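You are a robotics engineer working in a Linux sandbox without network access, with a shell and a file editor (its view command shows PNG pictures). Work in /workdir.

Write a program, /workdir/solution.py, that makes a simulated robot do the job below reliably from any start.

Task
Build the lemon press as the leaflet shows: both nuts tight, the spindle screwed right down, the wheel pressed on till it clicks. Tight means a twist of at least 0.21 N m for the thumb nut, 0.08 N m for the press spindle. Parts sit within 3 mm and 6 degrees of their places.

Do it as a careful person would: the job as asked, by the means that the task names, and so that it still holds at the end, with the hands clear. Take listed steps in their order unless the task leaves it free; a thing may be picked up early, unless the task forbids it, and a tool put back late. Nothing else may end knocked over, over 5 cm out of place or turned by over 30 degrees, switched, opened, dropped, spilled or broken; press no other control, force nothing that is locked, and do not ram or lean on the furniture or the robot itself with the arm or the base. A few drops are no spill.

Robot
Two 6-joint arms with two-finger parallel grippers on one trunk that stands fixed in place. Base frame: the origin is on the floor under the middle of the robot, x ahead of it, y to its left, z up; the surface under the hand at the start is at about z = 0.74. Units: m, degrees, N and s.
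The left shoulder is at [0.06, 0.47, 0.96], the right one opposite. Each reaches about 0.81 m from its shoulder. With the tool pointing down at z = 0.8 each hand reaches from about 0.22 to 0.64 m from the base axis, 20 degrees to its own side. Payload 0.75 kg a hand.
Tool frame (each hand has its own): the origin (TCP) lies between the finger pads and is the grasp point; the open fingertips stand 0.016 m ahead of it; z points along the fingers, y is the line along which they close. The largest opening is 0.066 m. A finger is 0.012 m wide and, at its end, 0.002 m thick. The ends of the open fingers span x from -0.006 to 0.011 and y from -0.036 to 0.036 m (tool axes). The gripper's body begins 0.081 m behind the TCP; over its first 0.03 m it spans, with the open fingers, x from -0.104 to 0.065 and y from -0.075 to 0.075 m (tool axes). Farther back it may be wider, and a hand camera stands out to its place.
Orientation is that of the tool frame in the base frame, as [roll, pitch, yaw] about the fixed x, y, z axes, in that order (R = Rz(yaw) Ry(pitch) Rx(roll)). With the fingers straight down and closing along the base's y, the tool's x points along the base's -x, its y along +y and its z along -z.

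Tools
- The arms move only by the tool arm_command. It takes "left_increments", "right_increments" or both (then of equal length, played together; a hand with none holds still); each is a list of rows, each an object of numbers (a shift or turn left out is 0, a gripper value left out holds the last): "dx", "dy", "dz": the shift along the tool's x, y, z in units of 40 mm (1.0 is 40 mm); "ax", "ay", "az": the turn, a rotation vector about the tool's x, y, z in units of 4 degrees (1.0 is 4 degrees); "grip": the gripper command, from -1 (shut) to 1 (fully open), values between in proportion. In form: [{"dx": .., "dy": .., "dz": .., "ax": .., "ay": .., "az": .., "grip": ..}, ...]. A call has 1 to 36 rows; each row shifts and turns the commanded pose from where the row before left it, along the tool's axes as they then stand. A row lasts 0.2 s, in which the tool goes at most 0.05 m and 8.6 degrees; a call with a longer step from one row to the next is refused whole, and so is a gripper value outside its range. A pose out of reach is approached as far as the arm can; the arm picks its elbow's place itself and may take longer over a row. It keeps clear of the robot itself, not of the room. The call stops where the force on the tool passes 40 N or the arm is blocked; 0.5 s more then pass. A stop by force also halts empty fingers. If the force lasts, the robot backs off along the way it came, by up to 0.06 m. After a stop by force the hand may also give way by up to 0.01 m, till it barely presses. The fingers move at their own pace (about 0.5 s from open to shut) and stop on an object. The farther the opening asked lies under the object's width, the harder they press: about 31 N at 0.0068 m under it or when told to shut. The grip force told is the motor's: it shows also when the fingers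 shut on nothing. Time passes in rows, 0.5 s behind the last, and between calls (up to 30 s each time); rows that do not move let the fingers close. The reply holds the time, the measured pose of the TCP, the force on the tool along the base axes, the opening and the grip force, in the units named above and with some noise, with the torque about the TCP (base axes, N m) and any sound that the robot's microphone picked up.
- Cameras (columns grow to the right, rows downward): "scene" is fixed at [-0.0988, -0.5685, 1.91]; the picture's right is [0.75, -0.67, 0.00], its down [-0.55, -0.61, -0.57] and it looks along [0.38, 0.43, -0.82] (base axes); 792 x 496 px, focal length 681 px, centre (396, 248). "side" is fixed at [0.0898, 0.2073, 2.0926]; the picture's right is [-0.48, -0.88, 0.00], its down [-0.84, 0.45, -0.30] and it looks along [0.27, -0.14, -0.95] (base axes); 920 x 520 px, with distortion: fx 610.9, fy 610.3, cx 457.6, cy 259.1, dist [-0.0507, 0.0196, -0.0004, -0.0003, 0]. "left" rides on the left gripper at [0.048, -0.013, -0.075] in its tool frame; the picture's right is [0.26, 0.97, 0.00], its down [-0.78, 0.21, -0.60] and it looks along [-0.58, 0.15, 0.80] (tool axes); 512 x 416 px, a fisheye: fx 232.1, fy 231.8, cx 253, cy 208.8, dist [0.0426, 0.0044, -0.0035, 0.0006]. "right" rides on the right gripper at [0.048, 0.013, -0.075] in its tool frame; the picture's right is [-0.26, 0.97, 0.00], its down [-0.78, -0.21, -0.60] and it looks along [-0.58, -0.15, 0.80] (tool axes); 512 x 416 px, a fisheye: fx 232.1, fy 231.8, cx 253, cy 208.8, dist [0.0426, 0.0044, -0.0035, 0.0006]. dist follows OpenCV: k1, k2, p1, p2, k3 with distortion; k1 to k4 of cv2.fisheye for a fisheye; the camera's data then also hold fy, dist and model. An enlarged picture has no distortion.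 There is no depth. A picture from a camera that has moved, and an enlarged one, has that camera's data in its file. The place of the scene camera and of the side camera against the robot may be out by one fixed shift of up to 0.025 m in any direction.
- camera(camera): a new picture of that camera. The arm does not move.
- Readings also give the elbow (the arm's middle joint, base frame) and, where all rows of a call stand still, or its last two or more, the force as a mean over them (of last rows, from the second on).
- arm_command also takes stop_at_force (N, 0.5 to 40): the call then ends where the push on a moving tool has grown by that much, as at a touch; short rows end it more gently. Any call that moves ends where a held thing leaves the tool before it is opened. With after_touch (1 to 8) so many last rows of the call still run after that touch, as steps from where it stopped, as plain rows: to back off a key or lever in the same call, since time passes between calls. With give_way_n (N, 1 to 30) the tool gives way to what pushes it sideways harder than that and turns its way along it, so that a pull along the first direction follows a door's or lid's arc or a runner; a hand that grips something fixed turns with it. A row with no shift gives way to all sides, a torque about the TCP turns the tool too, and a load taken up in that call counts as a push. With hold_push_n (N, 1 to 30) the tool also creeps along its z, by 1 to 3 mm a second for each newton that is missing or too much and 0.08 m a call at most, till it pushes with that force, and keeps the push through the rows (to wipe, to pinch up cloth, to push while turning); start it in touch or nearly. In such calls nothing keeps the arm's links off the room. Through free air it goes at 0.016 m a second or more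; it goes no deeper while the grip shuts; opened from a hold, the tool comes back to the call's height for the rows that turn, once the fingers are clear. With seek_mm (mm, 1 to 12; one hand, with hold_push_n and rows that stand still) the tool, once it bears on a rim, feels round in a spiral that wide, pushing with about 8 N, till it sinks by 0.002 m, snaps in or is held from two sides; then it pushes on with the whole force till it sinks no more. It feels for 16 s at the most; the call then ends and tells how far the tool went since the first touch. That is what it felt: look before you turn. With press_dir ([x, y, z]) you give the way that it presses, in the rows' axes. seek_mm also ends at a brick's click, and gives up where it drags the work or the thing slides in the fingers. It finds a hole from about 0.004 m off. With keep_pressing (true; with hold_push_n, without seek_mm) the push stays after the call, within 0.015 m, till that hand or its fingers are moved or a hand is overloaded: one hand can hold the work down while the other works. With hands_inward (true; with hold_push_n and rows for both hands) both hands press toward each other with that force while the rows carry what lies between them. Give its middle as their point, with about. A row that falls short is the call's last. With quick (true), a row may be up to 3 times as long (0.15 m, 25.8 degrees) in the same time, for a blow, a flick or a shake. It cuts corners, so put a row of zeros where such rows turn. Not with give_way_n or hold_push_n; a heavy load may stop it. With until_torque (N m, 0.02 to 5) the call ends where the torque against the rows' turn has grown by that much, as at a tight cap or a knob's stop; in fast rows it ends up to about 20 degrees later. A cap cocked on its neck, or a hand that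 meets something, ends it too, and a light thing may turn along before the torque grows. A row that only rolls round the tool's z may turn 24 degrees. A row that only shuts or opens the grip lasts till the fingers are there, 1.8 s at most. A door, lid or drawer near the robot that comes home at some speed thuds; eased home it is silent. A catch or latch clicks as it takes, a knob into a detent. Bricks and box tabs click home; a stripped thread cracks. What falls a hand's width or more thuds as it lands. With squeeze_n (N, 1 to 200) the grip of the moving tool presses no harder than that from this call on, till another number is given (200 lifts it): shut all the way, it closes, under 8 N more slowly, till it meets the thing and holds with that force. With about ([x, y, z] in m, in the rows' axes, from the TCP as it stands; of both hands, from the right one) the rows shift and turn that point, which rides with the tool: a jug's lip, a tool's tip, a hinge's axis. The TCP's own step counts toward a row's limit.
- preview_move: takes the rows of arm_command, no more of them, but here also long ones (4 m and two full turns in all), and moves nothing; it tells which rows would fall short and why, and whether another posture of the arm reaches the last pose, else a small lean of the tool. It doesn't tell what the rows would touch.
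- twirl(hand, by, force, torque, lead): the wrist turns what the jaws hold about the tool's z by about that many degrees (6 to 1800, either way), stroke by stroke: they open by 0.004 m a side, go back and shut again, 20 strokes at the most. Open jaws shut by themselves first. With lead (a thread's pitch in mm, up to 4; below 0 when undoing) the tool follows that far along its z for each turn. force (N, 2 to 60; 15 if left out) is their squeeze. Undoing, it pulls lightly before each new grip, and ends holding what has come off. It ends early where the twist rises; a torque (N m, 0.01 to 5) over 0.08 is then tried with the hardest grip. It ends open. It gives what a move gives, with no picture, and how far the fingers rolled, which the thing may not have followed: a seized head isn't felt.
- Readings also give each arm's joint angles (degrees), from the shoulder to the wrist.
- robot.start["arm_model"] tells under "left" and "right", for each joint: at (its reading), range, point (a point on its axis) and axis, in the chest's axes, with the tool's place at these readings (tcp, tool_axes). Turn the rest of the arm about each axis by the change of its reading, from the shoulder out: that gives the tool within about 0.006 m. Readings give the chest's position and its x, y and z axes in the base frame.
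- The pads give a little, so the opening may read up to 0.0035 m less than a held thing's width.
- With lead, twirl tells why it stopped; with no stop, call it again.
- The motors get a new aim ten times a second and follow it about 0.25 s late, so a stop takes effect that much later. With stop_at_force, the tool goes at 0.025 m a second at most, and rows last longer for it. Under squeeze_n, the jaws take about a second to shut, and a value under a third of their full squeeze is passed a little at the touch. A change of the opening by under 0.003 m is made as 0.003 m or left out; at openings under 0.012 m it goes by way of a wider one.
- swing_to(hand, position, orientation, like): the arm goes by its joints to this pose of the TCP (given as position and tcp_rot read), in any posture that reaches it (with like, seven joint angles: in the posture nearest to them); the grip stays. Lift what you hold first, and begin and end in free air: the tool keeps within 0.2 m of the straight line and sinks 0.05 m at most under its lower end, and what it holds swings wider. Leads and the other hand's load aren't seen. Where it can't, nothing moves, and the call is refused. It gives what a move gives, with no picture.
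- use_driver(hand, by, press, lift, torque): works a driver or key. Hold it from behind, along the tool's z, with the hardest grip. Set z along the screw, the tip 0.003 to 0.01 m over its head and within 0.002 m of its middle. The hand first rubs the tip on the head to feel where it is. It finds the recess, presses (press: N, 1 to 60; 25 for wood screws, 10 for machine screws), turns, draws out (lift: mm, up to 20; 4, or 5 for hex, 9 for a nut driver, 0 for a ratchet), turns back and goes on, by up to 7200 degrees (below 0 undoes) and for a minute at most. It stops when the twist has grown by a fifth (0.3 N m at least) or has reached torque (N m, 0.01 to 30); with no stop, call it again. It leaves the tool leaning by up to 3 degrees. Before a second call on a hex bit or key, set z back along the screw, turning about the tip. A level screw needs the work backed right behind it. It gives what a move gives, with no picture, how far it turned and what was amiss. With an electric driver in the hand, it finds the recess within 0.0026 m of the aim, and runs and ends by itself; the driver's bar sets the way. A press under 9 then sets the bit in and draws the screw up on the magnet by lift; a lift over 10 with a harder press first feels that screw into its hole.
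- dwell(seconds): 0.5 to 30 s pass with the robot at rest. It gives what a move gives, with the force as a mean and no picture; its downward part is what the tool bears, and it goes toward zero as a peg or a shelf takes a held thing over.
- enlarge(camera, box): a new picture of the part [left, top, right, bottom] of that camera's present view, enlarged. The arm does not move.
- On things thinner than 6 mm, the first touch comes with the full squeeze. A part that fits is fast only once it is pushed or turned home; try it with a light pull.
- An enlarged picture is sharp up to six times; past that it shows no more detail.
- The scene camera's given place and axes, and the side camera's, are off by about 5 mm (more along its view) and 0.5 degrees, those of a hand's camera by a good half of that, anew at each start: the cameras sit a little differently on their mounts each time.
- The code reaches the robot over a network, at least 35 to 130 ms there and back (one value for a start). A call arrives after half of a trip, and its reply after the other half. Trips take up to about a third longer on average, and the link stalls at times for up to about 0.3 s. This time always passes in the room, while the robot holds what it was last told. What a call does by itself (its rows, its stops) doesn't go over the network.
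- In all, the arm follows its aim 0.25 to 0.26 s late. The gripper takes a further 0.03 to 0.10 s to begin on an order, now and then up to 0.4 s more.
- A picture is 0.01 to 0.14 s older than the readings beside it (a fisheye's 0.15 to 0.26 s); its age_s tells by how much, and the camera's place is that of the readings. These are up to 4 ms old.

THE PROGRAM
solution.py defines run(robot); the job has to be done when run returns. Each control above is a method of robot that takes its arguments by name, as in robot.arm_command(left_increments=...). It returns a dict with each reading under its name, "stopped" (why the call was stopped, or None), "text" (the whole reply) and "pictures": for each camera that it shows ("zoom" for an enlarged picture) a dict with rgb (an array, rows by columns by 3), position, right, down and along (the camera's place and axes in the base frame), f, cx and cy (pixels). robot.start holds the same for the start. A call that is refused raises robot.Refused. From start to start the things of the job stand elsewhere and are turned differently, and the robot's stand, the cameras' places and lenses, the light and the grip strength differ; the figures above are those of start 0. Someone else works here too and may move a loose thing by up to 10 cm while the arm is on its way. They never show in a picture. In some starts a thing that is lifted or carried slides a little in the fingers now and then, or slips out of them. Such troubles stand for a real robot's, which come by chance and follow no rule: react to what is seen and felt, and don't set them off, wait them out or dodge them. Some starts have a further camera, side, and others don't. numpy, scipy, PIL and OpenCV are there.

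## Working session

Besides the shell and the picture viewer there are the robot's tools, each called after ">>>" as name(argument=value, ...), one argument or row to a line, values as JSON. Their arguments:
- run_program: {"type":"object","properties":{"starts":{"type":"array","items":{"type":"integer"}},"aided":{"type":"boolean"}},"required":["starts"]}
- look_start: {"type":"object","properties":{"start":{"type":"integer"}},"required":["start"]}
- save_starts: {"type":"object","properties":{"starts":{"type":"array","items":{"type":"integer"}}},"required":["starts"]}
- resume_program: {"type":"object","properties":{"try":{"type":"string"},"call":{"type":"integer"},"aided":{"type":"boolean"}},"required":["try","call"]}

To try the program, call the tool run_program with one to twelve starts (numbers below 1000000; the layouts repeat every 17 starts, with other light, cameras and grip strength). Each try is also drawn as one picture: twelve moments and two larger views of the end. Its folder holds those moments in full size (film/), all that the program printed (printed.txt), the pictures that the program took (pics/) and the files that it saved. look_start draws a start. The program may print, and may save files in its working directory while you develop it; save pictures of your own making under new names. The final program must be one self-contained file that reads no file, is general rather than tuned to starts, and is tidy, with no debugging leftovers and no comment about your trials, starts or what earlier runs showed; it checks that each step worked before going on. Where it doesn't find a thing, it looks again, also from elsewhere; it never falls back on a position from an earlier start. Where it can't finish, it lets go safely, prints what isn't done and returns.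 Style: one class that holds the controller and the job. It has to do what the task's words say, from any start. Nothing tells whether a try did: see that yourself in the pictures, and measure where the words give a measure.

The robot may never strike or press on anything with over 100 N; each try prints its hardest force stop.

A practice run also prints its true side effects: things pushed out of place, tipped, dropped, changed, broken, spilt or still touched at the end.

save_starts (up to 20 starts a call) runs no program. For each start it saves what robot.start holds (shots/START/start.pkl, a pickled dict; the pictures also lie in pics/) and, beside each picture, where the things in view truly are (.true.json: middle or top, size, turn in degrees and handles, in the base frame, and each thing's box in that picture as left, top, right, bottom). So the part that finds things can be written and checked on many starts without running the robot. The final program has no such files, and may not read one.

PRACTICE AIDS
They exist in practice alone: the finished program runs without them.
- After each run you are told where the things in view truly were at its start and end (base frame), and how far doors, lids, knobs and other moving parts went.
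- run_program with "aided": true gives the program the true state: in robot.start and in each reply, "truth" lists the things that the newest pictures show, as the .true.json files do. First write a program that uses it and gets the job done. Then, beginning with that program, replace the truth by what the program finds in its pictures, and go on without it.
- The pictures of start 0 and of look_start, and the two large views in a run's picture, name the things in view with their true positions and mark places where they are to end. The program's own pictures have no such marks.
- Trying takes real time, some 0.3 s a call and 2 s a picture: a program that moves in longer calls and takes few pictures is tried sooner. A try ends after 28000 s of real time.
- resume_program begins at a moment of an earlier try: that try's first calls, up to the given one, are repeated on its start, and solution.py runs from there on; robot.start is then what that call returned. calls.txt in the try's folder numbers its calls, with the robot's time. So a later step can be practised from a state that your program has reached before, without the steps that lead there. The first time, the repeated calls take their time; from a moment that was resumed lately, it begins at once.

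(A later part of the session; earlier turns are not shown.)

```bash
cd /workdir && sed -n 1,60p src/40_vision.py; cat src/45_find.py src/47_tumbled.py
```

```text
    # ------------------------------------------------------------------------------------------------- vision

    def make_view(self, picture, camera):
        image = cv2.GaussianBlur(picture["rgb"].astype(np.float32), (0, 0), 0.7)
        return Record(picture=picture, camera=camera, image=image, slopes={}, colours={}, stances=self.latest.stances)

    def revisit(self, moment):
        """Poses the arms, in the belief, as they stood at a view or a reply."""
        for arm, (joints, opening) in zip(self.arms.values(), moment.stances):
            self.set_joints(arm, joints)
            for sign, finger in zip((-1, 1), arm.fingers):
                finger.pose = shift(y=sign * opening / 2)

    @staticmethod
    def project(picture, points):
        """Pixels for points given in the camera's axes."""
        flat = points[..., :2]
        if picture.get("model") == "fisheye":
            angle = np.arctan2(length(flat), points[..., 2])
            flat = unit(flat) * (angle * np.polyval([*picture["dist"][::-1], 1], angle ** 2))[..., None]
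        else:
            flat = flat / np.maximum(points[..., 2:], 1e-6)
        return flat * [picture["f"], picture.get("fy", picture["f"])] + [picture["cx"], picture["cy"]]

    @staticmethod
    def in_frame(picture, pixels):
        height, width = picture["rgb"].shape[:2]
        inside = np.all((pixels > 4) & (pixels < [width - 5, height - 5]), axis=-1)
        if picture.get("model") == "fisheye":
            inside &= length(pixels - [picture["cx"], picture["cy"]]) < 0.49 * width
        return inside

    @staticmethod
    def blocked(planes, points, eye, margin):
        """Which points cannot be seen from the eye, for solids that are grown by the margin."""
        normals, size = planes[..., :3].reshape(-1, 3).T, (len(points), *planes.shape[:2])
        room = (margin - planes[..., 3].ravel() - points @ normals).reshape(size)
        rate = ((eye - points) @ normals).reshape(size)
        cross = room / np.where(rate == 0, 1e-9, rate)
        return np.any(np.where(rate < 0, cross, 0).max(axis=2) < np.where(rate >= 0, cross, 1).min(axis=2), axis=1)

    def screens(self, camera, body):
        """The shapes that may stand between a camera and a body, as (shape, pose, margin)."""
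        eye, middle = self.where(camera)[:3, 3], place_points(self.where(body), body.shape.middle)
        found = []
        for other in self.bodies:
            if other.shape is None or other is body or (other.kind == "palm" and other.parent is camera.parent):
                continue
            pose = self.where(other)
            centre = place_points(pose, other.shape.middle)
            share = np.clip((centre - eye) @ (middle - eye) / length(middle - eye) ** 2, 0, 1)
            if length(eye + share * (middle - eye) - centre) < other.shape.radius + share * body.shape.radius:
                found.append((other.shape, pose, 1.0 if other.kind in ("finger", "palm") else -0.3))
        return found

    def visible(self, view, shape, pose, points, screens):
        """Which points of a shape show in the view, with the shape at a pose in the camera's axes."""
        seen = self.in_frame(view.picture, self.project(view.picture, place_points(pose, points)))
        camera = self.where(view.camera)
        for other, other_pose, margin in [(shape, camera @ pose, -0.35)] + screens:
    # ------------------------------------------------------------------------------------------------ finding

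    @staticmethod
    def colour_map(view, colour):
        """How likely each pixel has a colour. Dark pixels, those of the robot, tell nothing."""
        if not view.colours:
            image = np.log(view.image + 8)
            features = np.dstack([image[..., 0] - image[..., 1], image[..., 2] - image[..., 1], image[..., 1]])
            arm = view.camera.parent
            lit = features[image[..., 1] > 4]
            if arm.table_colour is None:
                blueness = lit[:, 1] - np.abs(lit[:, 0] + 0.15)
                arm.table_colour = np.median(lit[blueness > np.percentile(blueness, 85)], axis=0)
            alike = lit[length((lit - arm.table_colour) / [0.06, 0.06, 0.8]) < 1]
            if len(alike) > 8000:
                arm.table_colour = np.median(alike, axis=0)
            features -= arm.table_colour
            match = {name: sum(np.exp(-0.5 * np.sum(np.square((features - mean) / spread), axis=2))
                               for mean, spread in np.float32(looks)) for name, looks in COLOURS.items()}
            shares = {name: value / (value + 0.06 + (name != "table") * match["table"]) for name, value in match.items()}
            shares["dark"] = np.clip((arm.table_colour[2] - 1.0 - image.max(axis=2)) / 0.25, 0, 1)
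            view.colours = {name: np.uint8(255 * share + 0.5) for name, share in shares.items()}
        return view.colours[colour] / np.float32(255)

    def members(self, body):
        """The body and all that it carries."""
        return [body] + [member for other in self.bodies if other.parent is body for member in self.members(other)]

    def skin_of(self, body, pose):
        """Points, normals and colours of the skin of a body and all that it carries, with the body at a pose."""
        move = pose @ invert(self.where(body))
        parts = [(member.shape, move @ self.where(member)) for member in self.members(body)]
        return (np.vstack([place_points(at, shape.skin) for shape, at in parts]),
                np.vstack([shape.normals @ at[:3, :3].T for shape, at in parts]),
                np.concatenate([shape.colours for shape, _ in parts]))

    def template(self, body, resting):
        """Some points of a resting body and of the table around it, as (point, colour, weight)."""
        points, normals, colours = self.skin_of(body, resting)
        picks = np.flatnonzero(normals[:, 2] > -0.3)
        picks = picks[spread_out(points[picks] * [1, 1, 0.5], 70)]
        plan = np.zeros((160, 160), np.uint8)
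        plan[tuple(np.round(points[:, :2].T / 2).astype(int) + 80)] = 1
        distance = cv2.distanceTransform(1 - cv2.morphologyEx(plan, cv2.MORPH_CLOSE, np.ones((3, 3))), cv2.DIST_L2, 5)
        halo = at_height(2.0 * (np.argwhere(np.abs(distance - 3.2) < 0.5) - 80), 0)
        halo = halo[spread_out(halo, 50)]
        return ([(points[k], colours[k], 1 / len(picks)) for k in picks]
                + [(point, "table", 1 / len(halo)) for point in halo])

    def colour_fit(self, view, colour, palette=(), covered=0):
        """How well a colour fits each pixel that no other thing covers, and what a pixel counts that cannot be seen.
        As a thing hides parts of itself, the other colours of its palette fit nearly as well."""
        dark, unseen = self.colour_map(view, "dark"), 0.55 if colour == "table" else 0.25
        fits = np.max([self.colour_map(view, colour)] + [0.8 * self.colour_map(view, other) for other in palette
                                                         if "table" not in (colour, other)], axis=0)
        return np.maximum(fits * (1 - covered) * (1 - dark), unseen * np.maximum(dark, covered)), unseen

    def layer(self, view, grid, fits, unseen):
        """The fit of a colour at each point of a grid in the room."""
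        pixels = self.project(view.picture, place_points(invert(self.where(view.camera)), grid)).astype(np.float32)
        return cv2.remap(fits, pixels, None, cv2.INTER_LINEAR, borderValue=unseen)

    def candidates(self, view, body, resting, period):
        """The poses of a resting body at which its colours fit a view best, as (score, pose, view)."""
        self.revisit(view)
        camera, cell, found = self.where(view.camera), 3.0, []
        height = camera[2, 3] - TABLE
        centre = camera[:2, 3] + 0.6 * height * camera[:2, 2]
        size, pad = 2 * int((60 + 0.7 * height) / cell) + 1, int((length(body.shape.corners).max() + 25) / cell)
        ticks = (np.arange(size + 2 * pad) - size // 2 - pad) * cell
        grid = np.stack(np.meshgrid(centre[0] + ticks, centre[1] + ticks, [TABLE], indexing="ij"), axis=-1)[:, :, 0]
        table = cv2.morphologyEx(np.uint8(self.layer(view, grid, *self.colour_fit(view, "table")) > 0.6), cv2.MORPH_OPEN, np.ones((5, 5)))
        if table.any():
            cv2.fillConvexPoly(table, cv2.convexHull(cv2.findNonZero(table)), 1)
        on_top = cv2.distanceTransform(table, cv2.DIST_L2, 3)[pad:-pad, pad:-pad] * cell > 0.5 * body.shape.half[:2].min()
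        covered = self.silhouette(view, [other for other in self.bodies if other.kind in RESTINGS and self.root_of(other) is not body])
        points, colours, weights = zip(*self.template(body, resting))
        keys = [(colour, 5 * round(point[2] / 5)) for point, colour in zip(points, colours)]
        fits = {colour: self.colour_fit(view, colour, set(colours), covered) for colour in set(colours)}
        layers = {(colour, z): self.layer(view, grid + z * UP, *fits[colour]) for colour, z in set(keys)}
        for yaw in np.linspace(0, period, 4 * int(period * RADIAN * body.shape.radius / 28) or 1, endpoint=False):
            within, around = np.zeros((2, size, size), np.float32)
            cells = np.round(turned(np.array(points)[:, :2], yaw) / cell).astype(int) + pad
            for (i, j), key, weight in zip(cells, keys, weights):
                total = around if key[0] == "table" else within
                total += weight * layers[key][i:i + size, j:j + size]
            score = np.sqrt(within * around)
            for i, j in np.argwhere(on_top & (score > 0.52) & (score == cv2.dilate(score, np.ones((9, 9))))):
                found.append((score[i, j], on_table(*grid[i + pad, j + pad, :2], yaw) @ resting, view))
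        return found

    def silhouette(self, view, bodies, colours=COLOURS):
        """The pixels of a view that these bodies cover with their parts of these colours."""
        covered, to_camera = np.zeros(view.image.shape[:2], np.uint8), invert(self.where(view.camera))
        for body in bodies:
            pose = to_camera @ self.where(body)
            for corners in (place_points(pose, corners) for corners, colour in body.shape.solids if colour in colours):
                if length(pose[:3, 3]) < 1000 and unit(corners)[:, 2].min() > -0.2:
                    cv2.fillConvexPoly(covered, cv2.convexHull(np.int32(self.project(view.picture, corners) + 0.5)), 1)
        return covered

    def resemblance(self, view, bodies):
        """How much of a body shows in a view, how far that has its colours, and how far its outline ends them.
        Colours that cannot be made out count as a poor match."""
        to_camera = invert(self.where(view.camera))
        colours = {name: self.colour_map(view, name) for name in {"dark", "table"}.union(*(body.shape.colours for body in bodies))}
        outline = self.silhouette(view, bodies)
        shown, matching = [], []
        for member in bodies:
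            shape, pose = member.shape, to_camera @ self.where(member)
            facing = np.sum(unit(invert(pose)[:3, 3] - shape.skin) * shape.normals, axis=1) > 0.25
            picks = np.flatnonzero(facing)[::max(1, facing.sum() // 150)]
            own = [screen for screen in self.screens(view.camera, member) if screen[2] < 0]
            pixels = self.project(view.picture, place_points(pose, shape.skin[picks]))
            column, row = np.int32(pixels + 0.5).clip(0, np.subtract(outline.shape[::-1], 1)).T
            lit = self.in_frame(view.picture, pixels) & (colours["dark"][row, column] < 0.5)
            seen = lit & self.visible(view, shape, pose, shape.skin[picks], own)
            shown += list(lit)
            matching += [(colours[name][r, c], 0.4 if name == "steel" else 1.0)
                         for name, r, c in zip(shape.colours[picks][seen], row[seen], column[seen])]
        distance = cv2.distanceTransform(1 - outline, cv2.DIST_L2, 3)
        halo = (distance > 2) & (distance < 5) & (colours["dark"] < 0.5)
        if len(matching) < 10 or halo.sum() < 10:
            return 0.0, 0.27, 0.0
        fits, weights = np.transpose(matching)
        return np.mean(shown), np.average(fits, weights=weights), colours["table"][halo].mean()

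    def remember(self):
        """A function that takes the belief back to what it is now."""
        covariance, errors = self.covariance.copy(), [(arm.joints, arm.errors.copy()) for arm in self.arms.values()]
        places = [(body.parent, body.pose) for body in self.bodies]

        def recall():
            self.covariance = covariance.copy()
            for arm, (joints, values) in zip(self.arms.values(), errors):
                arm.joints, arm.errors = joints, values.copy()
            for body, place in zip(self.bodies, places):
                body.parent, body.pose = place
        return recall

    def evidence(self, view, body):
        """Updates the belief from a view that may show the body. Positive if it does, negative if it should and does not."""
        self.revisit(view)
        distance = length(self.where(body)[:3, 3] - self.where(view.camera)[:3, 3])
        if distance > 450 + body.shape.radius:
            return 0.0
        shown, *at_first = self.resemblance(view, self.members(body))
        if shown < 0.5:
            return 0.0
        recall = self.remember()
        share = self.observe(view, body)
        shown, matching, outline = self.resemblance(view, self.members(body))
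        score = min(share + matching + outline - 1.9, 4 * (matching - 0.5))
        if score <= 0 or not share:
            recall()
            score = np.clip(sum(at_first) - 1.55, -0.3, 0)
        return score * shown ** 2 * 350 / max(distance, 200)

    def guesses(self, body, views, resting, period):
        """The likeliest distinct poses of a body that rests in one way, as (score, pose, view)."""
        others = cKDTree(self.obstacles(body, *self.arms.values())[len(self.clutter):])
        ranked = sorted((guess for view in views for guess in self.candidates(view, body, resting, period)), key=lambda guess: -guess[0])
        recall, found = self.remember(), []
        for score, pose, view in ranked:
            if len(found) == 40 or score < ranked[0][0] - 0.22:
                break
            moves = [length(place_points(pose - other[1], body.shape.corners)) for other in found]
            if (all(move.max() > 12 + 0.3 * body.shape.radius for move in moves) and sum(move.min() < 25 for move in moves) < 3
                    and np.mean(others.query(place_points(pose, body.shape.skin[::9]))[0] < 8) < 0.25):
                self.revisit(view)
                body.parent, body.pose = None, pose
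                found.append((2 * score + sum(self.resemblance(view, self.members(body))[1:]), pose, view))
        recall()
        return sorted(found, key=lambda guess: -guess[0])[:10]

    def find(self, body, views, restings):
        """Searches views for a body that rests on the table. Tells how clearly it was found, if so; the belief then holds it."""
        guesses = [guess for resting in restings for guess in self.guesses(body, views, *resting)]
        recall = best = self.remember()
        best_score = 0.15
        for _, pose, first in guesses:
            self.revisit(first)
            self.put(body, first.camera, invert(self.where(first.camera)) @ pose, np.zeros(6))
            self.put(body, None, pose, FLAT * [6, 6, 0, 0, 0, 220 / body.shape.radius], kept=FLAT)
            score = self.evidence(first, body)
            if score > -0.15:
                score += sum(self.evidence(view, body) for view in views if view is not first)
            if score > best_score:
                best, best_score = self.remember(), score
            recall()
        best()
        if best is not recall and body is self.pan:
            self.find_spout(views)
        self.revisit(self.latest)
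        return best_score * (best is not recall)

    def find_spout(self, views):
        """The pan looks much the same from all four sides; its spout tells which way it stands."""
        spout, scores = self.pan.shape.skin[self.pan.shape.skin[:, 1] < -75], np.zeros(4)
        quarters = [self.pan.pose @ turn("z", angle) for angle in range(0, 360, 90)]
        for view in views:
            self.revisit(view)
            grid = np.array([place_points(pose, spout) for pose in quarters])
            scores += self.layer(view, grid, *self.colour_fit(view, "cream")).mean(axis=1)
        self.put(self.pan, None, quarters[scores.argmax()], FLAT * 0.5, kept=FLAT)


    # ----------------------------------------------------------------------------------- finding what has fallen

    def novelty(self, view, body):
        """Maps for each of a body's colours how far a pixel speaks for it (1) or against it (-1).
        A colour tells little where a known thing, the clutter or a wide surface explains it as well."""
        def odds(colour):
            return self.colour_map(view, colour) / (1.02 - self.colour_map(view, colour))

        self.revisit(view)
        known, covered, cluttered = np.zeros((3, *view.image.shape[:2]), np.float32)
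        others = [other for other in self.bodies if other.kind in RESTINGS and other is not body]
        for colour in COLOURS:
            outline = cv2.dilate(self.silhouette(view, others, [colour]), np.ones((7, 7)))
            known, covered = np.maximum(known, outline * odds(colour)), np.maximum(covered, outline)
        pixels = self.project(view.picture, place_points(invert(self.where(view.camera)), self.clutter))
        cluttered[tuple(np.int32(pixels[self.in_frame(view.picture, pixels)]).T[::-1])] = 0.7
        cluttered, maps = cv2.morphologyEx(cluttered, cv2.MORPH_CLOSE, np.ones((25, 25))), {}
        for colour in set(body.shape.colours):
            wide = cv2.morphologyEx(cv2.blur(odds(colour), (9, 9)), cv2.MORPH_OPEN, np.ones((int(7 * body.shape.half.min()),) * 2))
            chance = odds(colour) / (odds(colour) + np.max([known, cluttered * odds(colour), 2 * wide], axis=0) + 1)
            vote = np.maximum(2 * chance - 1, 0.4 * covered - 1) * (1 - self.colour_map(view, "dark"))
            maps[colour] = cv2.GaussianBlur(vote, (0, 0), 1.2)
        return Record(picture=view.picture, camera=Record(kind="camera", parent=None, pose=self.where(view.camera)), maps=maps)

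    def hot_spots(self, body, novelties, count):
        """The points on or over the table at which the views agree most that the body's colours are new,
        rather low ones and those near where it last was."""
        grid = np.stack(np.meshgrid(np.arange(self.front, 800, 5), np.arange(-700, self.left_edge, 5), indexing="ij"), axis=-1)
        heights, layers = np.arange(5, 150, 12), []
        for height in heights:
            points = np.dstack([grid, np.full(grid.shape[:2], TABLE + height)])
            votes = sum(self.layer(seen, points, np.max(list(seen.maps.values()), axis=0), 0)
                        * (length(points - seen.camera.pose[:3, 3]) < 450) for seen in novelties)
            layers.append(cv2.GaussianBlur(np.float32(np.maximum(0, votes) ** 2), (0, 0), body.shape.radius / 20) * (1 - height / 250))
        heat = np.max(layers, axis=0) * (cKDTree(self.clutter[:, :2]).query(grid)[0] > 18)
        if body.last_seen is not None:
            heat /= 1 + (length(grid - body.last_seen[:2, 3]) / 250) ** 2
        for _ in range(count):
            peak = np.unravel_index(heat.argmax(), heat.shape)
            heat[length(grid - grid[peak]) < body.shape.radius + 10] = 0
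            yield np.r_[grid[peak], TABLE + heights[np.argmax(layers, axis=0)[peak]]]

    def likeness(self, body, novelties):
        """A function that tells how well the body, with its middle at each of some points and turned by each of some
        rotations, explains the new colours. It rather lies low, and not under the table."""
        shape = body.shape
        picks = spread_out(shape.skin, 90)
        points, normals, colours = shape.skin[picks] - shape.middle, shape.normals[picks], shape.colours[picks]

        def scores(middles, rotations):
            places, total = points @ rotations.transpose(0, 2, 1) + middles[:, None], 0
            for seen in novelties:
                toward = seen.camera.pose[:3, 3] - middles
                facing = np.maximum(0, np.einsum("nij,ni->nj", rotations, unit(toward)) @ normals.T) * (length(toward[0]) < 450)
                for colour, votes in seen.maps.items():
                    total += np.sum(self.layer(seen, places[:, colours == colour], votes, 0) * facing[:, colours == colour], axis=1)
            height = places[..., 2].min(axis=1) - TABLE
            return 4 * total / len(picks) + np.minimum(0.05 * height, -0.002 * height)
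        return scores

    @staticmethod
    def evolve(body, likeness, spot, resting):
        """Keeps the best of ever closer random trials near a spot and near one way to rest.
        Gives the best score, its pose, and the same pose levelled down onto the table."""
        def rotations(trials):
            tilts, spins = Rotation.from_rotvec(trials[:, 3:] * [1, 1, 0]), Rotation.from_rotvec(trials[:, 3:] * UP)
            return (tilts * spins).as_matrix() @ resting[:3, :3]

        scatter, radius = np.random.default_rng(0).normal, body.shape.radius
        trials = np.r_[spot, 0, 0, 0] + scatter(0, [0.4 * radius, 0.4 * radius, 8, 0.25, 0.25, 9], (1200, 6))
        for step in np.geomspace(0.25, 0.02, 13):
            scores = likeness(trials[:, :3], rotations(trials)) - 0.4 * length(trials[:, 3:5]) ** 2
            trials = trials[np.argsort(-scores)[:20]]
            trials = np.vstack([trials, trials.repeat(10, axis=0) + scatter(0, step * np.repeat([0.7 * radius, 1], 3), (200, 6))])
        pose = shift(*trials[0, :3])
        pose[:3, :3] = rotations(trials)[0]
        level = on_table(*trials[0, :2], trials[0, 5] / RADIAN) @ shift(*-place_points(resting, body.shape.middle)[:2]) @ resting
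        return scores.max(), pose @ shift(*-body.shape.middle), level

    def edge_support(self, body, views, pose, spread):
        """Fits a body to the views from about a pose, and tells how well its edges then show."""
        recall = self.remember()
        for scale in (1, 0.5):
            recall()
            self.put(body, None, pose, scale * np.array(spread))
            support = 0
            for view in views:
                self.revisit(view)
                if length(self.where(view.camera)[:3, 3] - place_points(pose, body.shape.middle)) < 450:
                    support += max(self.observe(view, body) - 0.5, -0.15) * self.resemblance(view, [body])[0]
            pose = body.pose
        return support

    def find_anyhow(self, body, views, restings):
        """Searches views for a body that rests on the table or, failing that, lies on or leans against other things."""
        recall, score = self.remember(), self.find(body, views, restings)
        if score > 0.9 or len(self.members(body)) > 1:
            return score > 0
        best, best_total, middle = self.remember(), 0, body.shape.middle
        trials = [(body.pose, FLAT * 2, 0.2)] if score else []
        recall()
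        novelties = [self.novelty(view, body) for view in views]
        likeness, clutter = self.likeness(body, novelties), cKDTree(self.clutter[:, :2])
        props = cKDTree(self.obstacles(body, *self.arms.values())[len(self.clutter):])
        guesses = [self.evolve(body, likeness, spot, resting) for spot in self.hot_spots(body, novelties, 4) for resting, _ in restings]
        guesses = [guess for guess in guesses if guess[0] > 0.3 and clutter.query(place_points(guess[1], middle)[:2])[0] > 18]
        for _, pose, level in sorted(guesses, key=lambda guess: -guess[0])[:4]:
            trials.append((level, FLAT * 4, 0.2))
            if props.query(place_points(pose, body.shape.skin))[0].min() < 8:
                trials += [(pose, [4, 4, 6, 6, 6, 6], 0), (pose, [1.5, 1.5, 1, 2, 2, 2], 0)]
        for pose, spread, bonus in trials:
            edges = self.edge_support(body, views, pose, spread)
            colours = likeness(place_points(body.pose, middle)[None], body.pose[None, :3, :3])[0]
            if edges > 0.1 and colours > 0.25 and edges + colours + bonus > best_total:
                best, best_total = self.remember(), edges + colours + bonus
            recall()
        best()
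        if best_total and body is self.pan:
            self.find_spout(views)
        self.revisit(self.latest)
        return score + best_total > 0
```

```bash
cd /workdir && export OMP_NUM_THREADS=1 && cat build.py; awk 'length($0)>125{print FILENAME":"FNR":"length($0)": "$0}' src/*.py | sed 's/src\///; s/\.py//' ; python3 - <<'E'
import re,collections
s=open('solution.py').read()
c=collections.Counter(re.findall(r'[A-Za-z_]\w*',s))
names=set(re.findall(r'def (\w+)',s))|set(re.findall(r'\b[A-Z][A-Z_]{2,}\b',s))|set(re.findall(r'\.(\w+)',s))
print([n for n in names if c[n]==1 and (n.isupper() or 'def '+n in s)], c['grip_force'])
E
python3 -m pyflakes solution.py 2>&1 | head; python3 -m pycodestyle --max-line-length=130 solution.py 2>&1 | head -3
```

```text
import glob,sys
def core(): return ''.join(open(f).read() for f in sorted(glob.glob('/workdir/src/*.py')))
if __name__=='__main__':
    s=core(); open('/workdir/core.py','w').write(s)
    if len(sys.argv)>1: open('/workdir/solution.py','w').write(s+''.join('\n\n'+open(f).read() for f in sys.argv[1:]))
25_grasps:20:128:             pinches(place_points(turn("z", azimuth), np.array(point)), (azimuth, azimuth + 180), tilts, width, bite, cost=cost)]
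25_grasps:46:135:     "wheel": pinches((0, 0, 19), ALL_ROUND, STEEP, 24, 5.5) + pinches((0, 0, 19), ALL_ROUND, (-45, -30, 30, 45), 24, 5.5, use="shift"),
30_belief:14:142: PLATFORM = np.array([(x, y, z) for y in range(-620, 621, 10) for x, z in ((185, 800), (185, 820), (185, 840), (160, 840), (130, 840))], float)
30_belief:41:126:         (self.base, self.rack, self.pan, self.stand, self.beam, self.wheel, self.hoop, self.ram, self.spindle, *self.nuts) = (
30_belief:42:135:             self.add_body(kind, None, AWAY, np.zeros(6)) for kind in "base rack pan stand beam wheel hoop ram spindle nut nut".split())
40_vision:70:133:         points = shape.points + shape.radii * (np.sqrt(1 - sine ** 2) * unit(across) + sine * np.cross(unit(across), shape.tangents))
40_vision:172:137:         lit = self.colour_map(view, "dark")[tuple(np.int32(pixels[:, ::-1] + 0.5).clip(0, np.subtract(view.image.shape[:2], 1)).T)] < 0.5
45_find:72:138:         table = cv2.morphologyEx(np.uint8(self.layer(view, grid, *self.colour_fit(view, "table")) > 0.6), cv2.MORPH_OPEN, np.ones((5, 5)))
45_find:76:135:         covered = self.silhouette(view, [other for other in self.bodies if other.kind in RESTINGS and self.root_of(other) is not body])
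45_find:106:131:         colours = {name: self.colour_map(view, name) for name in {"dark", "table"}.union(*(body.shape.colours for body in bodies))}
45_find:162:137:         ranked = sorted((guess for view in views for guess in self.candidates(view, body, resting, period)), key=lambda guess: -guess[0])
45_find:168:127:             if (all(move.max() > 12 + 0.3 * body.shape.radius for move in moves) and sum(move.min() < 25 for move in moves) < 3
45_find:177:129:         """Searches views for a body that rests on the table. Tells how clearly it was found, if so; the belief then holds it."""
47_tumbled:20:131:             wide = cv2.morphologyEx(cv2.blur(odds(colour), (9, 9)), cv2.MORPH_OPEN, np.ones((int(7 * body.shape.half.min()),) * 2))
47_tumbled:24:127:         return Record(picture=view.picture, camera=Record(kind="camera", parent=None, pose=self.where(view.camera)), maps=maps)
47_tumbled:29:127:         grid = np.stack(np.meshgrid(np.arange(self.front, 800, 5), np.arange(-700, self.left_edge, 5), indexing="ij"), axis=-1)
47_tumbled:35:135:             layers.append(cv2.GaussianBlur(np.float32(np.maximum(0, votes) ** 2), (0, 0), body.shape.radius / 20) * (1 - height / 250))
47_tumbled:55:128:                 facing = np.maximum(0, np.einsum("nij,ni->nj", rotations, unit(toward)) @ normals.T) * (length(toward[0]) < 450)
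47_tumbled:57:132:                     total += np.sum(self.layer(seen, places[:, colours == colour], votes, 0) * facing[:, colours == colour], axis=1)
47_tumbled:75:130:             trials = np.vstack([trials, trials.repeat(10, axis=0) + scatter(0, step * np.repeat([0.7 * radius, 1], 3), (200, 6))])
47_tumbled:78:129:         level = on_table(*trials[0, :2], trials[0, 5] / RADIAN) @ shift(*-place_points(resting, body.shape.middle)[:2]) @ resting
47_tumbled:106:136:         guesses = [self.evolve(body, likeness, spot, resting) for spot in self.hot_spots(body, novelties, 4) for resting, _ in restings]
47_tumbled:107:126:         guesses = [guess for guess in guesses if guess[0] > 0.3 and clutter.query(place_points(guess[1], middle)[:2])[0] > 18]
50_motion:115:135:             aim = np.where((change != 0) & (np.sign(change) != arm.heading), before + np.where(change > 0, up, down), arm.aim) + change
50_motion:143:140:             self.command(self.robot.swing_to, hand=arm.side, position=(pose[:3, 3] / 1000).tolist(), like=np.insert(arm.aim, 2, 0).tolist(),
55_plan:36:129:         parts = [(arm.palm, pose)] + [(finger, pose @ shift(y=sign * opening / 2)) for sign, finger in zip((-1, 1), arm.fingers)]
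55_plan:61:131:                 + (twist.max() / 170) ** 4 + (roll.max() / 90) ** 2 + max(0, 30 - pitch.min()) / 15 + 6 * max(0, 1 - least) ** 0.5)
55_plan:82:128:             choices = [(self.arms[side], grasp) for side in goal.sides for grasp in GRASPS[body.kind] if grasp.use in goal.uses]
55_plan:95:127:             first = 0.0 if holder else self.effort(arm, self.pick_poses(pick, rise), reserve) if pick[2, 2] < -0.55 else np.inf
55_plan:101:141:                         options.append(Record(cost=first + second + wrist + grasp.cost, arm=arm, grasp=grasp, seat=seat, pick=pick, put=put))
55_plan:114:127:                     [self.room(arm, pose, grasp.opening, at_pick, grazing=True) for pose in self.pick_poses(option.pick, rise)]
55_plan:133:128:             return np.minimum(others.query(points)[0], np.minimum(points[:, 0] - self.front, self.left_edge - points[:, 1]) + 8)
55_plan:160:137:         x, y, z = np.transpose([place_points(self.pose_for(arm, joints) @ arm.held.pose, arm.held.shape.middle) for joints in path[::2]])
55_plan:166:129:         poses = [self.pose_for(arm, arm.joints + share * step) for share in (0.35, 0.6) if arm.held and goal[2, 3] > height + 50]
55_plan:186:138:                 stops = [arm.joints] + [self.raised(arm, *stop) for stop in ((first, 0, 0), (first, height, slant), (first, height, pull),
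55_plan:187:136:                                                                              (last, height, pull), (last, height, slant), (last, 0, 0))]
55_plan:198:130:             ends = [map(roomier, (start, goal))] if sidestep else [(first, goal) for first in [start] + self.low_stops(arm, goal)]
55_plan:199:127:             paths = sorted((path for pair in ends for path in paths_between(*pair)), key=lambda path: self.exposure(arm, path))
60_handling:47:134:                 if self.effort(arm, [pose]) < np.inf and (not any(offset) or self.room(arm, pose, arm.opening, points, arm.held) > 8):
60_handling:319:129:                 if self.effort(arm, steps) < np.inf and self.room(arm, steps[-1], WIDEST, self.obstacles(arm), grazing=True) > 3:
70_job:35:140:             poses = [leaning(arm.side, spot, tilt, twist) @ shift(z=-distance) for distance in (140, 210, 280) for tilt in range(0, 49, 12)]
70_job:90:141:             restings = [(turn("z", yaw_of(body.last_seen @ invert(resting)) - period / 2) @ resting, period) for resting, period in restings]
70_job:93:126:         if not any(self.find_anyhow(body, self.scan(stations), restings) and self.search_near(body, body.pose, restings, True)
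70_job:113:129:         left, right, rod = length(np.array([pose[:2, 3] - left, pose[:2, 3] - right, (pose @ shift(ROD_OFFSET))[:2, 3] - right]))
70_job:129:127:         targets = [on_table(*pose) for pose in itertools.product(range(320, 460, 4), range(-40, 170, 4), range(-120, -59, 10))]
70_job:155:138:             if (self.room(arm, pose, opening, own) > 4 and min(self.room(arm, at, opening, points) for at in self.pick_poses(pose, 0)) > 6
70_job:165:131:         swept = [place_points(pose, self.base.shape.skin[::20])[:, :2] for pose in path[::3] + [on_table(self.front + 95, 10, 90)]]
70_job:177:149:             path = [pose @ pose_of(share * twist_between(path[0], self.where(self.base))) for pose, share in zip(path, np.linspace(1, 0, len(path)))]
70_job:180:132:             self.play([(arm, np.linspace(arm.aim, arm.aim + self.line(arm, path[-1] @ grip, path[-1] @ grip, 1)[0] - arm.joints, 4))
70_job:205:126:         self.persist(self.carry, self.pan, self.goal_for(self.pan, self.base, shift(z=PLATE_TOP), entry=8, marks=[self.base]))
70_job:212:137:             self.persist(self.carry, stave, self.goal_for(stave, self.pan, seat, entry=BOSS_TOP - PAN_FLOOR, marks=[self.base, self.pan],
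70_job:217:131:         self.persist(self.carry, self.hoop, self.goal_for(self.hoop, self.pan, seat, entry=12, drop=5, marks=[self.base, self.pan],
70_job:222:132:                                                          marks=[self.base, self.pan, self.hoop], play=[0.8, 0.8, 0.2, 0.1, 0.1, 0]))
70_job:253:133:                 self.carry(self.spindle, self.goal_for(self.spindle, None, meeting, uses=["offer"], sides=[side], finish=self.offer))
70_job:258:140:         goal = self.goal_for(self.spindle, self.base, shift(z=height), entry=PLATE_TOP + TUBE_LENGTH + BEAM_HEIGHT + THREAD_LENGTH - height,
70_job:259:129:                              thread=10.0, uses=["twirl"], sides=["left"], marks=[self.base, self.beam], finish=self.start_thread,
70_job:306:132:                  ("the hoop", self.fit_hoop), ("the ram", self.fit_ram), ("the tubes", self.fit_tubes), ("the beam", self.fit_beam),
['TIP_X', 'BORDER_REPLICATE', 'join', 'run', 'inv', '__init__'] 1
python3.13: No module named pyflakes
python3.13: No module named pycodestyle
```

```bash
cd /workdir && ls src && wc -l src/*.py && awk 'length($0)>130{print FILENAME":"FNR": "$0}' src/*.py && cat final.py && cat build.py && cat ed.py
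```

```text
10_geometry.py
20_shapes.py
25_grasps.py
30_belief.py
40_vision.py
45_find.py
47_tumbled.py
50_motion.py
55_plan.py
60_handling.py
65_screw.py
70_job.py
   150 src/10_geometry.py
   306 src/20_shapes.py
    55 src/25_grasps.py
   164 src/30_belief.py
   189 src/40_vision.py
   206 src/45_find.py
   122 src/47_tumbled.py
   146 src/50_motion.py
   221 src/55_plan.py
   338 src/60_handling.py
    98 src/65_screw.py
   315 src/70_job.py
  2310 total
src/25_grasps.py:46:     "wheel": pinches((0, 0, 19), ALL_ROUND, STEEP, 24, 5.5) + pinches((0, 0, 19), ALL_ROUND, (-45, -30, 30, 45), 24, 5.5, use="shift"),
src/30_belief.py:14: PLATFORM = np.array([(x, y, z) for y in range(-620, 621, 10) for x, z in ((185, 800), (185, 820), (185, 840), (160, 840), (130, 840))], float)
src/30_belief.py:42:             self.add_body(kind, None, AWAY, np.zeros(6)) for kind in "base rack pan stand beam wheel hoop ram spindle nut nut".split())
src/40_vision.py:70:         points = shape.points + shape.radii * (np.sqrt(1 - sine ** 2) * unit(across) + sine * np.cross(unit(across), shape.tangents))
src/40_vision.py:172:         lit = self.colour_map(view, "dark")[tuple(np.int32(pixels[:, ::-1] + 0.5).clip(0, np.subtract(view.image.shape[:2], 1)).T)] < 0.5
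src/45_find.py:72:         table = cv2.morphologyEx(np.uint8(self.layer(view, grid, *self.colour_fit(view, "table")) > 0.6), cv2.MORPH_OPEN, np.ones((5, 5)))
src/45_find.py:76:         covered = self.silhouette(view, [other for other in self.bodies if other.kind in RESTINGS and self.root_of(other) is not body])
src/45_find.py:106:         colours = {name: self.colour_map(view, name) for name in {"dark", "table"}.union(*(body.shape.colours for body in bodies))}
src/45_find.py:162:         ranked = sorted((guess for view in views for guess in self.candidates(view, body, resting, period)), key=lambda guess: -guess[0])
src/47_tumbled.py:20:             wide = cv2.morphologyEx(cv2.blur(odds(colour), (9, 9)), cv2.MORPH_OPEN, np.ones((int(7 * body.shape.half.min()),) * 2))
src/47_tumbled.py:35:             layers.append(cv2.GaussianBlur(np.float32(np.maximum(0, votes) ** 2), (0, 0), body.shape.radius / 20) * (1 - height / 250))
src/47_tumbled.py:57:                     total += np.sum(self.layer(seen, places[:, colours == colour], votes, 0) * facing[:, colours == colour], axis=1)
src/47_tumbled.py:106:         guesses = [self.evolve(body, likeness, spot, resting) for spot in self.hot_spots(body, novelties, 4) for resting, _ in restings]
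src/50_motion.py:115:             aim = np.where((change != 0) & (np.sign(change) != arm.heading), before + np.where(change > 0, up, down), arm.aim) + change
src/50_motion.py:143:             self.command(self.robot.swing_to, hand=arm.side, position=(pose[:3, 3] / 1000).tolist(), like=np.insert(arm.aim, 2, 0).tolist(),
src/55_plan.py:61:                 + (twist.max() / 170) ** 4 + (roll.max() / 90) ** 2 + max(0, 30 - pitch.min()) / 15 + 6 * max(0, 1 - least) ** 0.5)
src/55_plan.py:101:                         options.append(Record(cost=first + second + wrist + grasp.cost, arm=arm, grasp=grasp, seat=seat, pick=pick, put=put))
src/55_plan.py:160:         x, y, z = np.transpose([place_points(self.pose_for(arm, joints) @ arm.held.pose, arm.held.shape.middle) for joints in path[::2]])
src/55_plan.py:186:                 stops = [arm.joints] + [self.raised(arm, *stop) for stop in ((first, 0, 0), (first, height, slant), (first, height, pull),
src/55_plan.py:187:                                                                              (last, height, pull), (last, height, slant), (last, 0, 0))]
src/60_handling.py:47:                 if self.effort(arm, [pose]) < np.inf and (not any(offset) or self.room(arm, pose, arm.opening, points, arm.held) > 8):
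src/70_job.py:35:             poses = [leaning(arm.side, spot, tilt, twist) @ shift(z=-distance) for distance in (140, 210, 280) for tilt in range(0, 49, 12)]
src/70_job.py:90:             restings = [(turn("z", yaw_of(body.last_seen @ invert(resting)) - period / 2) @ resting, period) for resting, period in restings]
src/70_job.py:155:             if (self.room(arm, pose, opening, own) > 4 and min(self.room(arm, at, opening, points) for at in self.pick_poses(pose, 0)) > 6
src/70_job.py:165:         swept = [place_points(pose, self.base.shape.skin[::20])[:, :2] for pose in path[::3] + [on_table(self.front + 95, 10, 90)]]
src/70_job.py:177:             path = [pose @ pose_of(share * twist_between(path[0], self.where(self.base))) for pose, share in zip(path, np.linspace(1, 0, len(path)))]
src/70_job.py:180:             self.play([(arm, np.linspace(arm.aim, arm.aim + self.line(arm, path[-1] @ grip, path[-1] @ grip, 1)[0] - arm.joints, 4))
src/70_job.py:212:             self.persist(self.carry, stave, self.goal_for(stave, self.pan, seat, entry=BOSS_TOP - PAN_FLOOR, marks=[self.base, self.pan],
src/70_job.py:217:         self.persist(self.carry, self.hoop, self.goal_for(self.hoop, self.pan, seat, entry=12, drop=5, marks=[self.base, self.pan],
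src/70_job.py:222:                                                          marks=[self.base, self.pan, self.hoop], play=[0.8, 0.8, 0.2, 0.1, 0.1, 0]))
src/70_job.py:253:                 self.carry(self.spindle, self.goal_for(self.spindle, None, meeting, uses=["offer"], sides=[side], finish=self.offer))
src/70_job.py:258:         goal = self.goal_for(self.spindle, self.base, shift(z=height), entry=PLATE_TOP + TUBE_LENGTH + BEAM_HEIGHT + THREAD_LENGTH - height,
src/70_job.py:306:                  ("the hoop", self.fit_hoop), ("the ram", self.fit_ram), ("the tubes", self.fit_tubes), ("the beam", self.fit_beam),
def run(robot):
    PressBuilder(robot).build()
import glob,sys
def core(): return ''.join(open(f).read() for f in sorted(glob.glob('/workdir/src/*.py')))
if __name__=='__main__':
    s=core(); open('/workdir/core.py','w').write(s)
    if len(sys.argv)>1: open('/workdir/solution.py','w').write(s+''.join('\n\n'+open(f).read() for f in sys.argv[1:]))
def sub(f,a,b,n=1):
    p='/workdir/src/'+f if not f.startswith('/') else f; s=open(p).read(); assert s.count(a)>=1,(f,a[:60]); assert n!=1 or s.count(a)==1,('many',f,a[:60]); open(p,'w').write(s.replace(a,b))
def method(f,name,text):
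    """replace a whole method (incl. decorator) by text"""
    import re
    p='/workdir/src/'+f; s=open(p).read()
    m=re.search(r'(    @staticmethod\n)?    def '+name+r'\(.*?(?=\n    (?:@|def |# ---)|\Z)',s,re.S); assert m,name
    open(p,'w').write(s[:m.start()]+(text.strip('\n')+'\n' if text else '')+s[m.end()+(0 if text else 1):])
```

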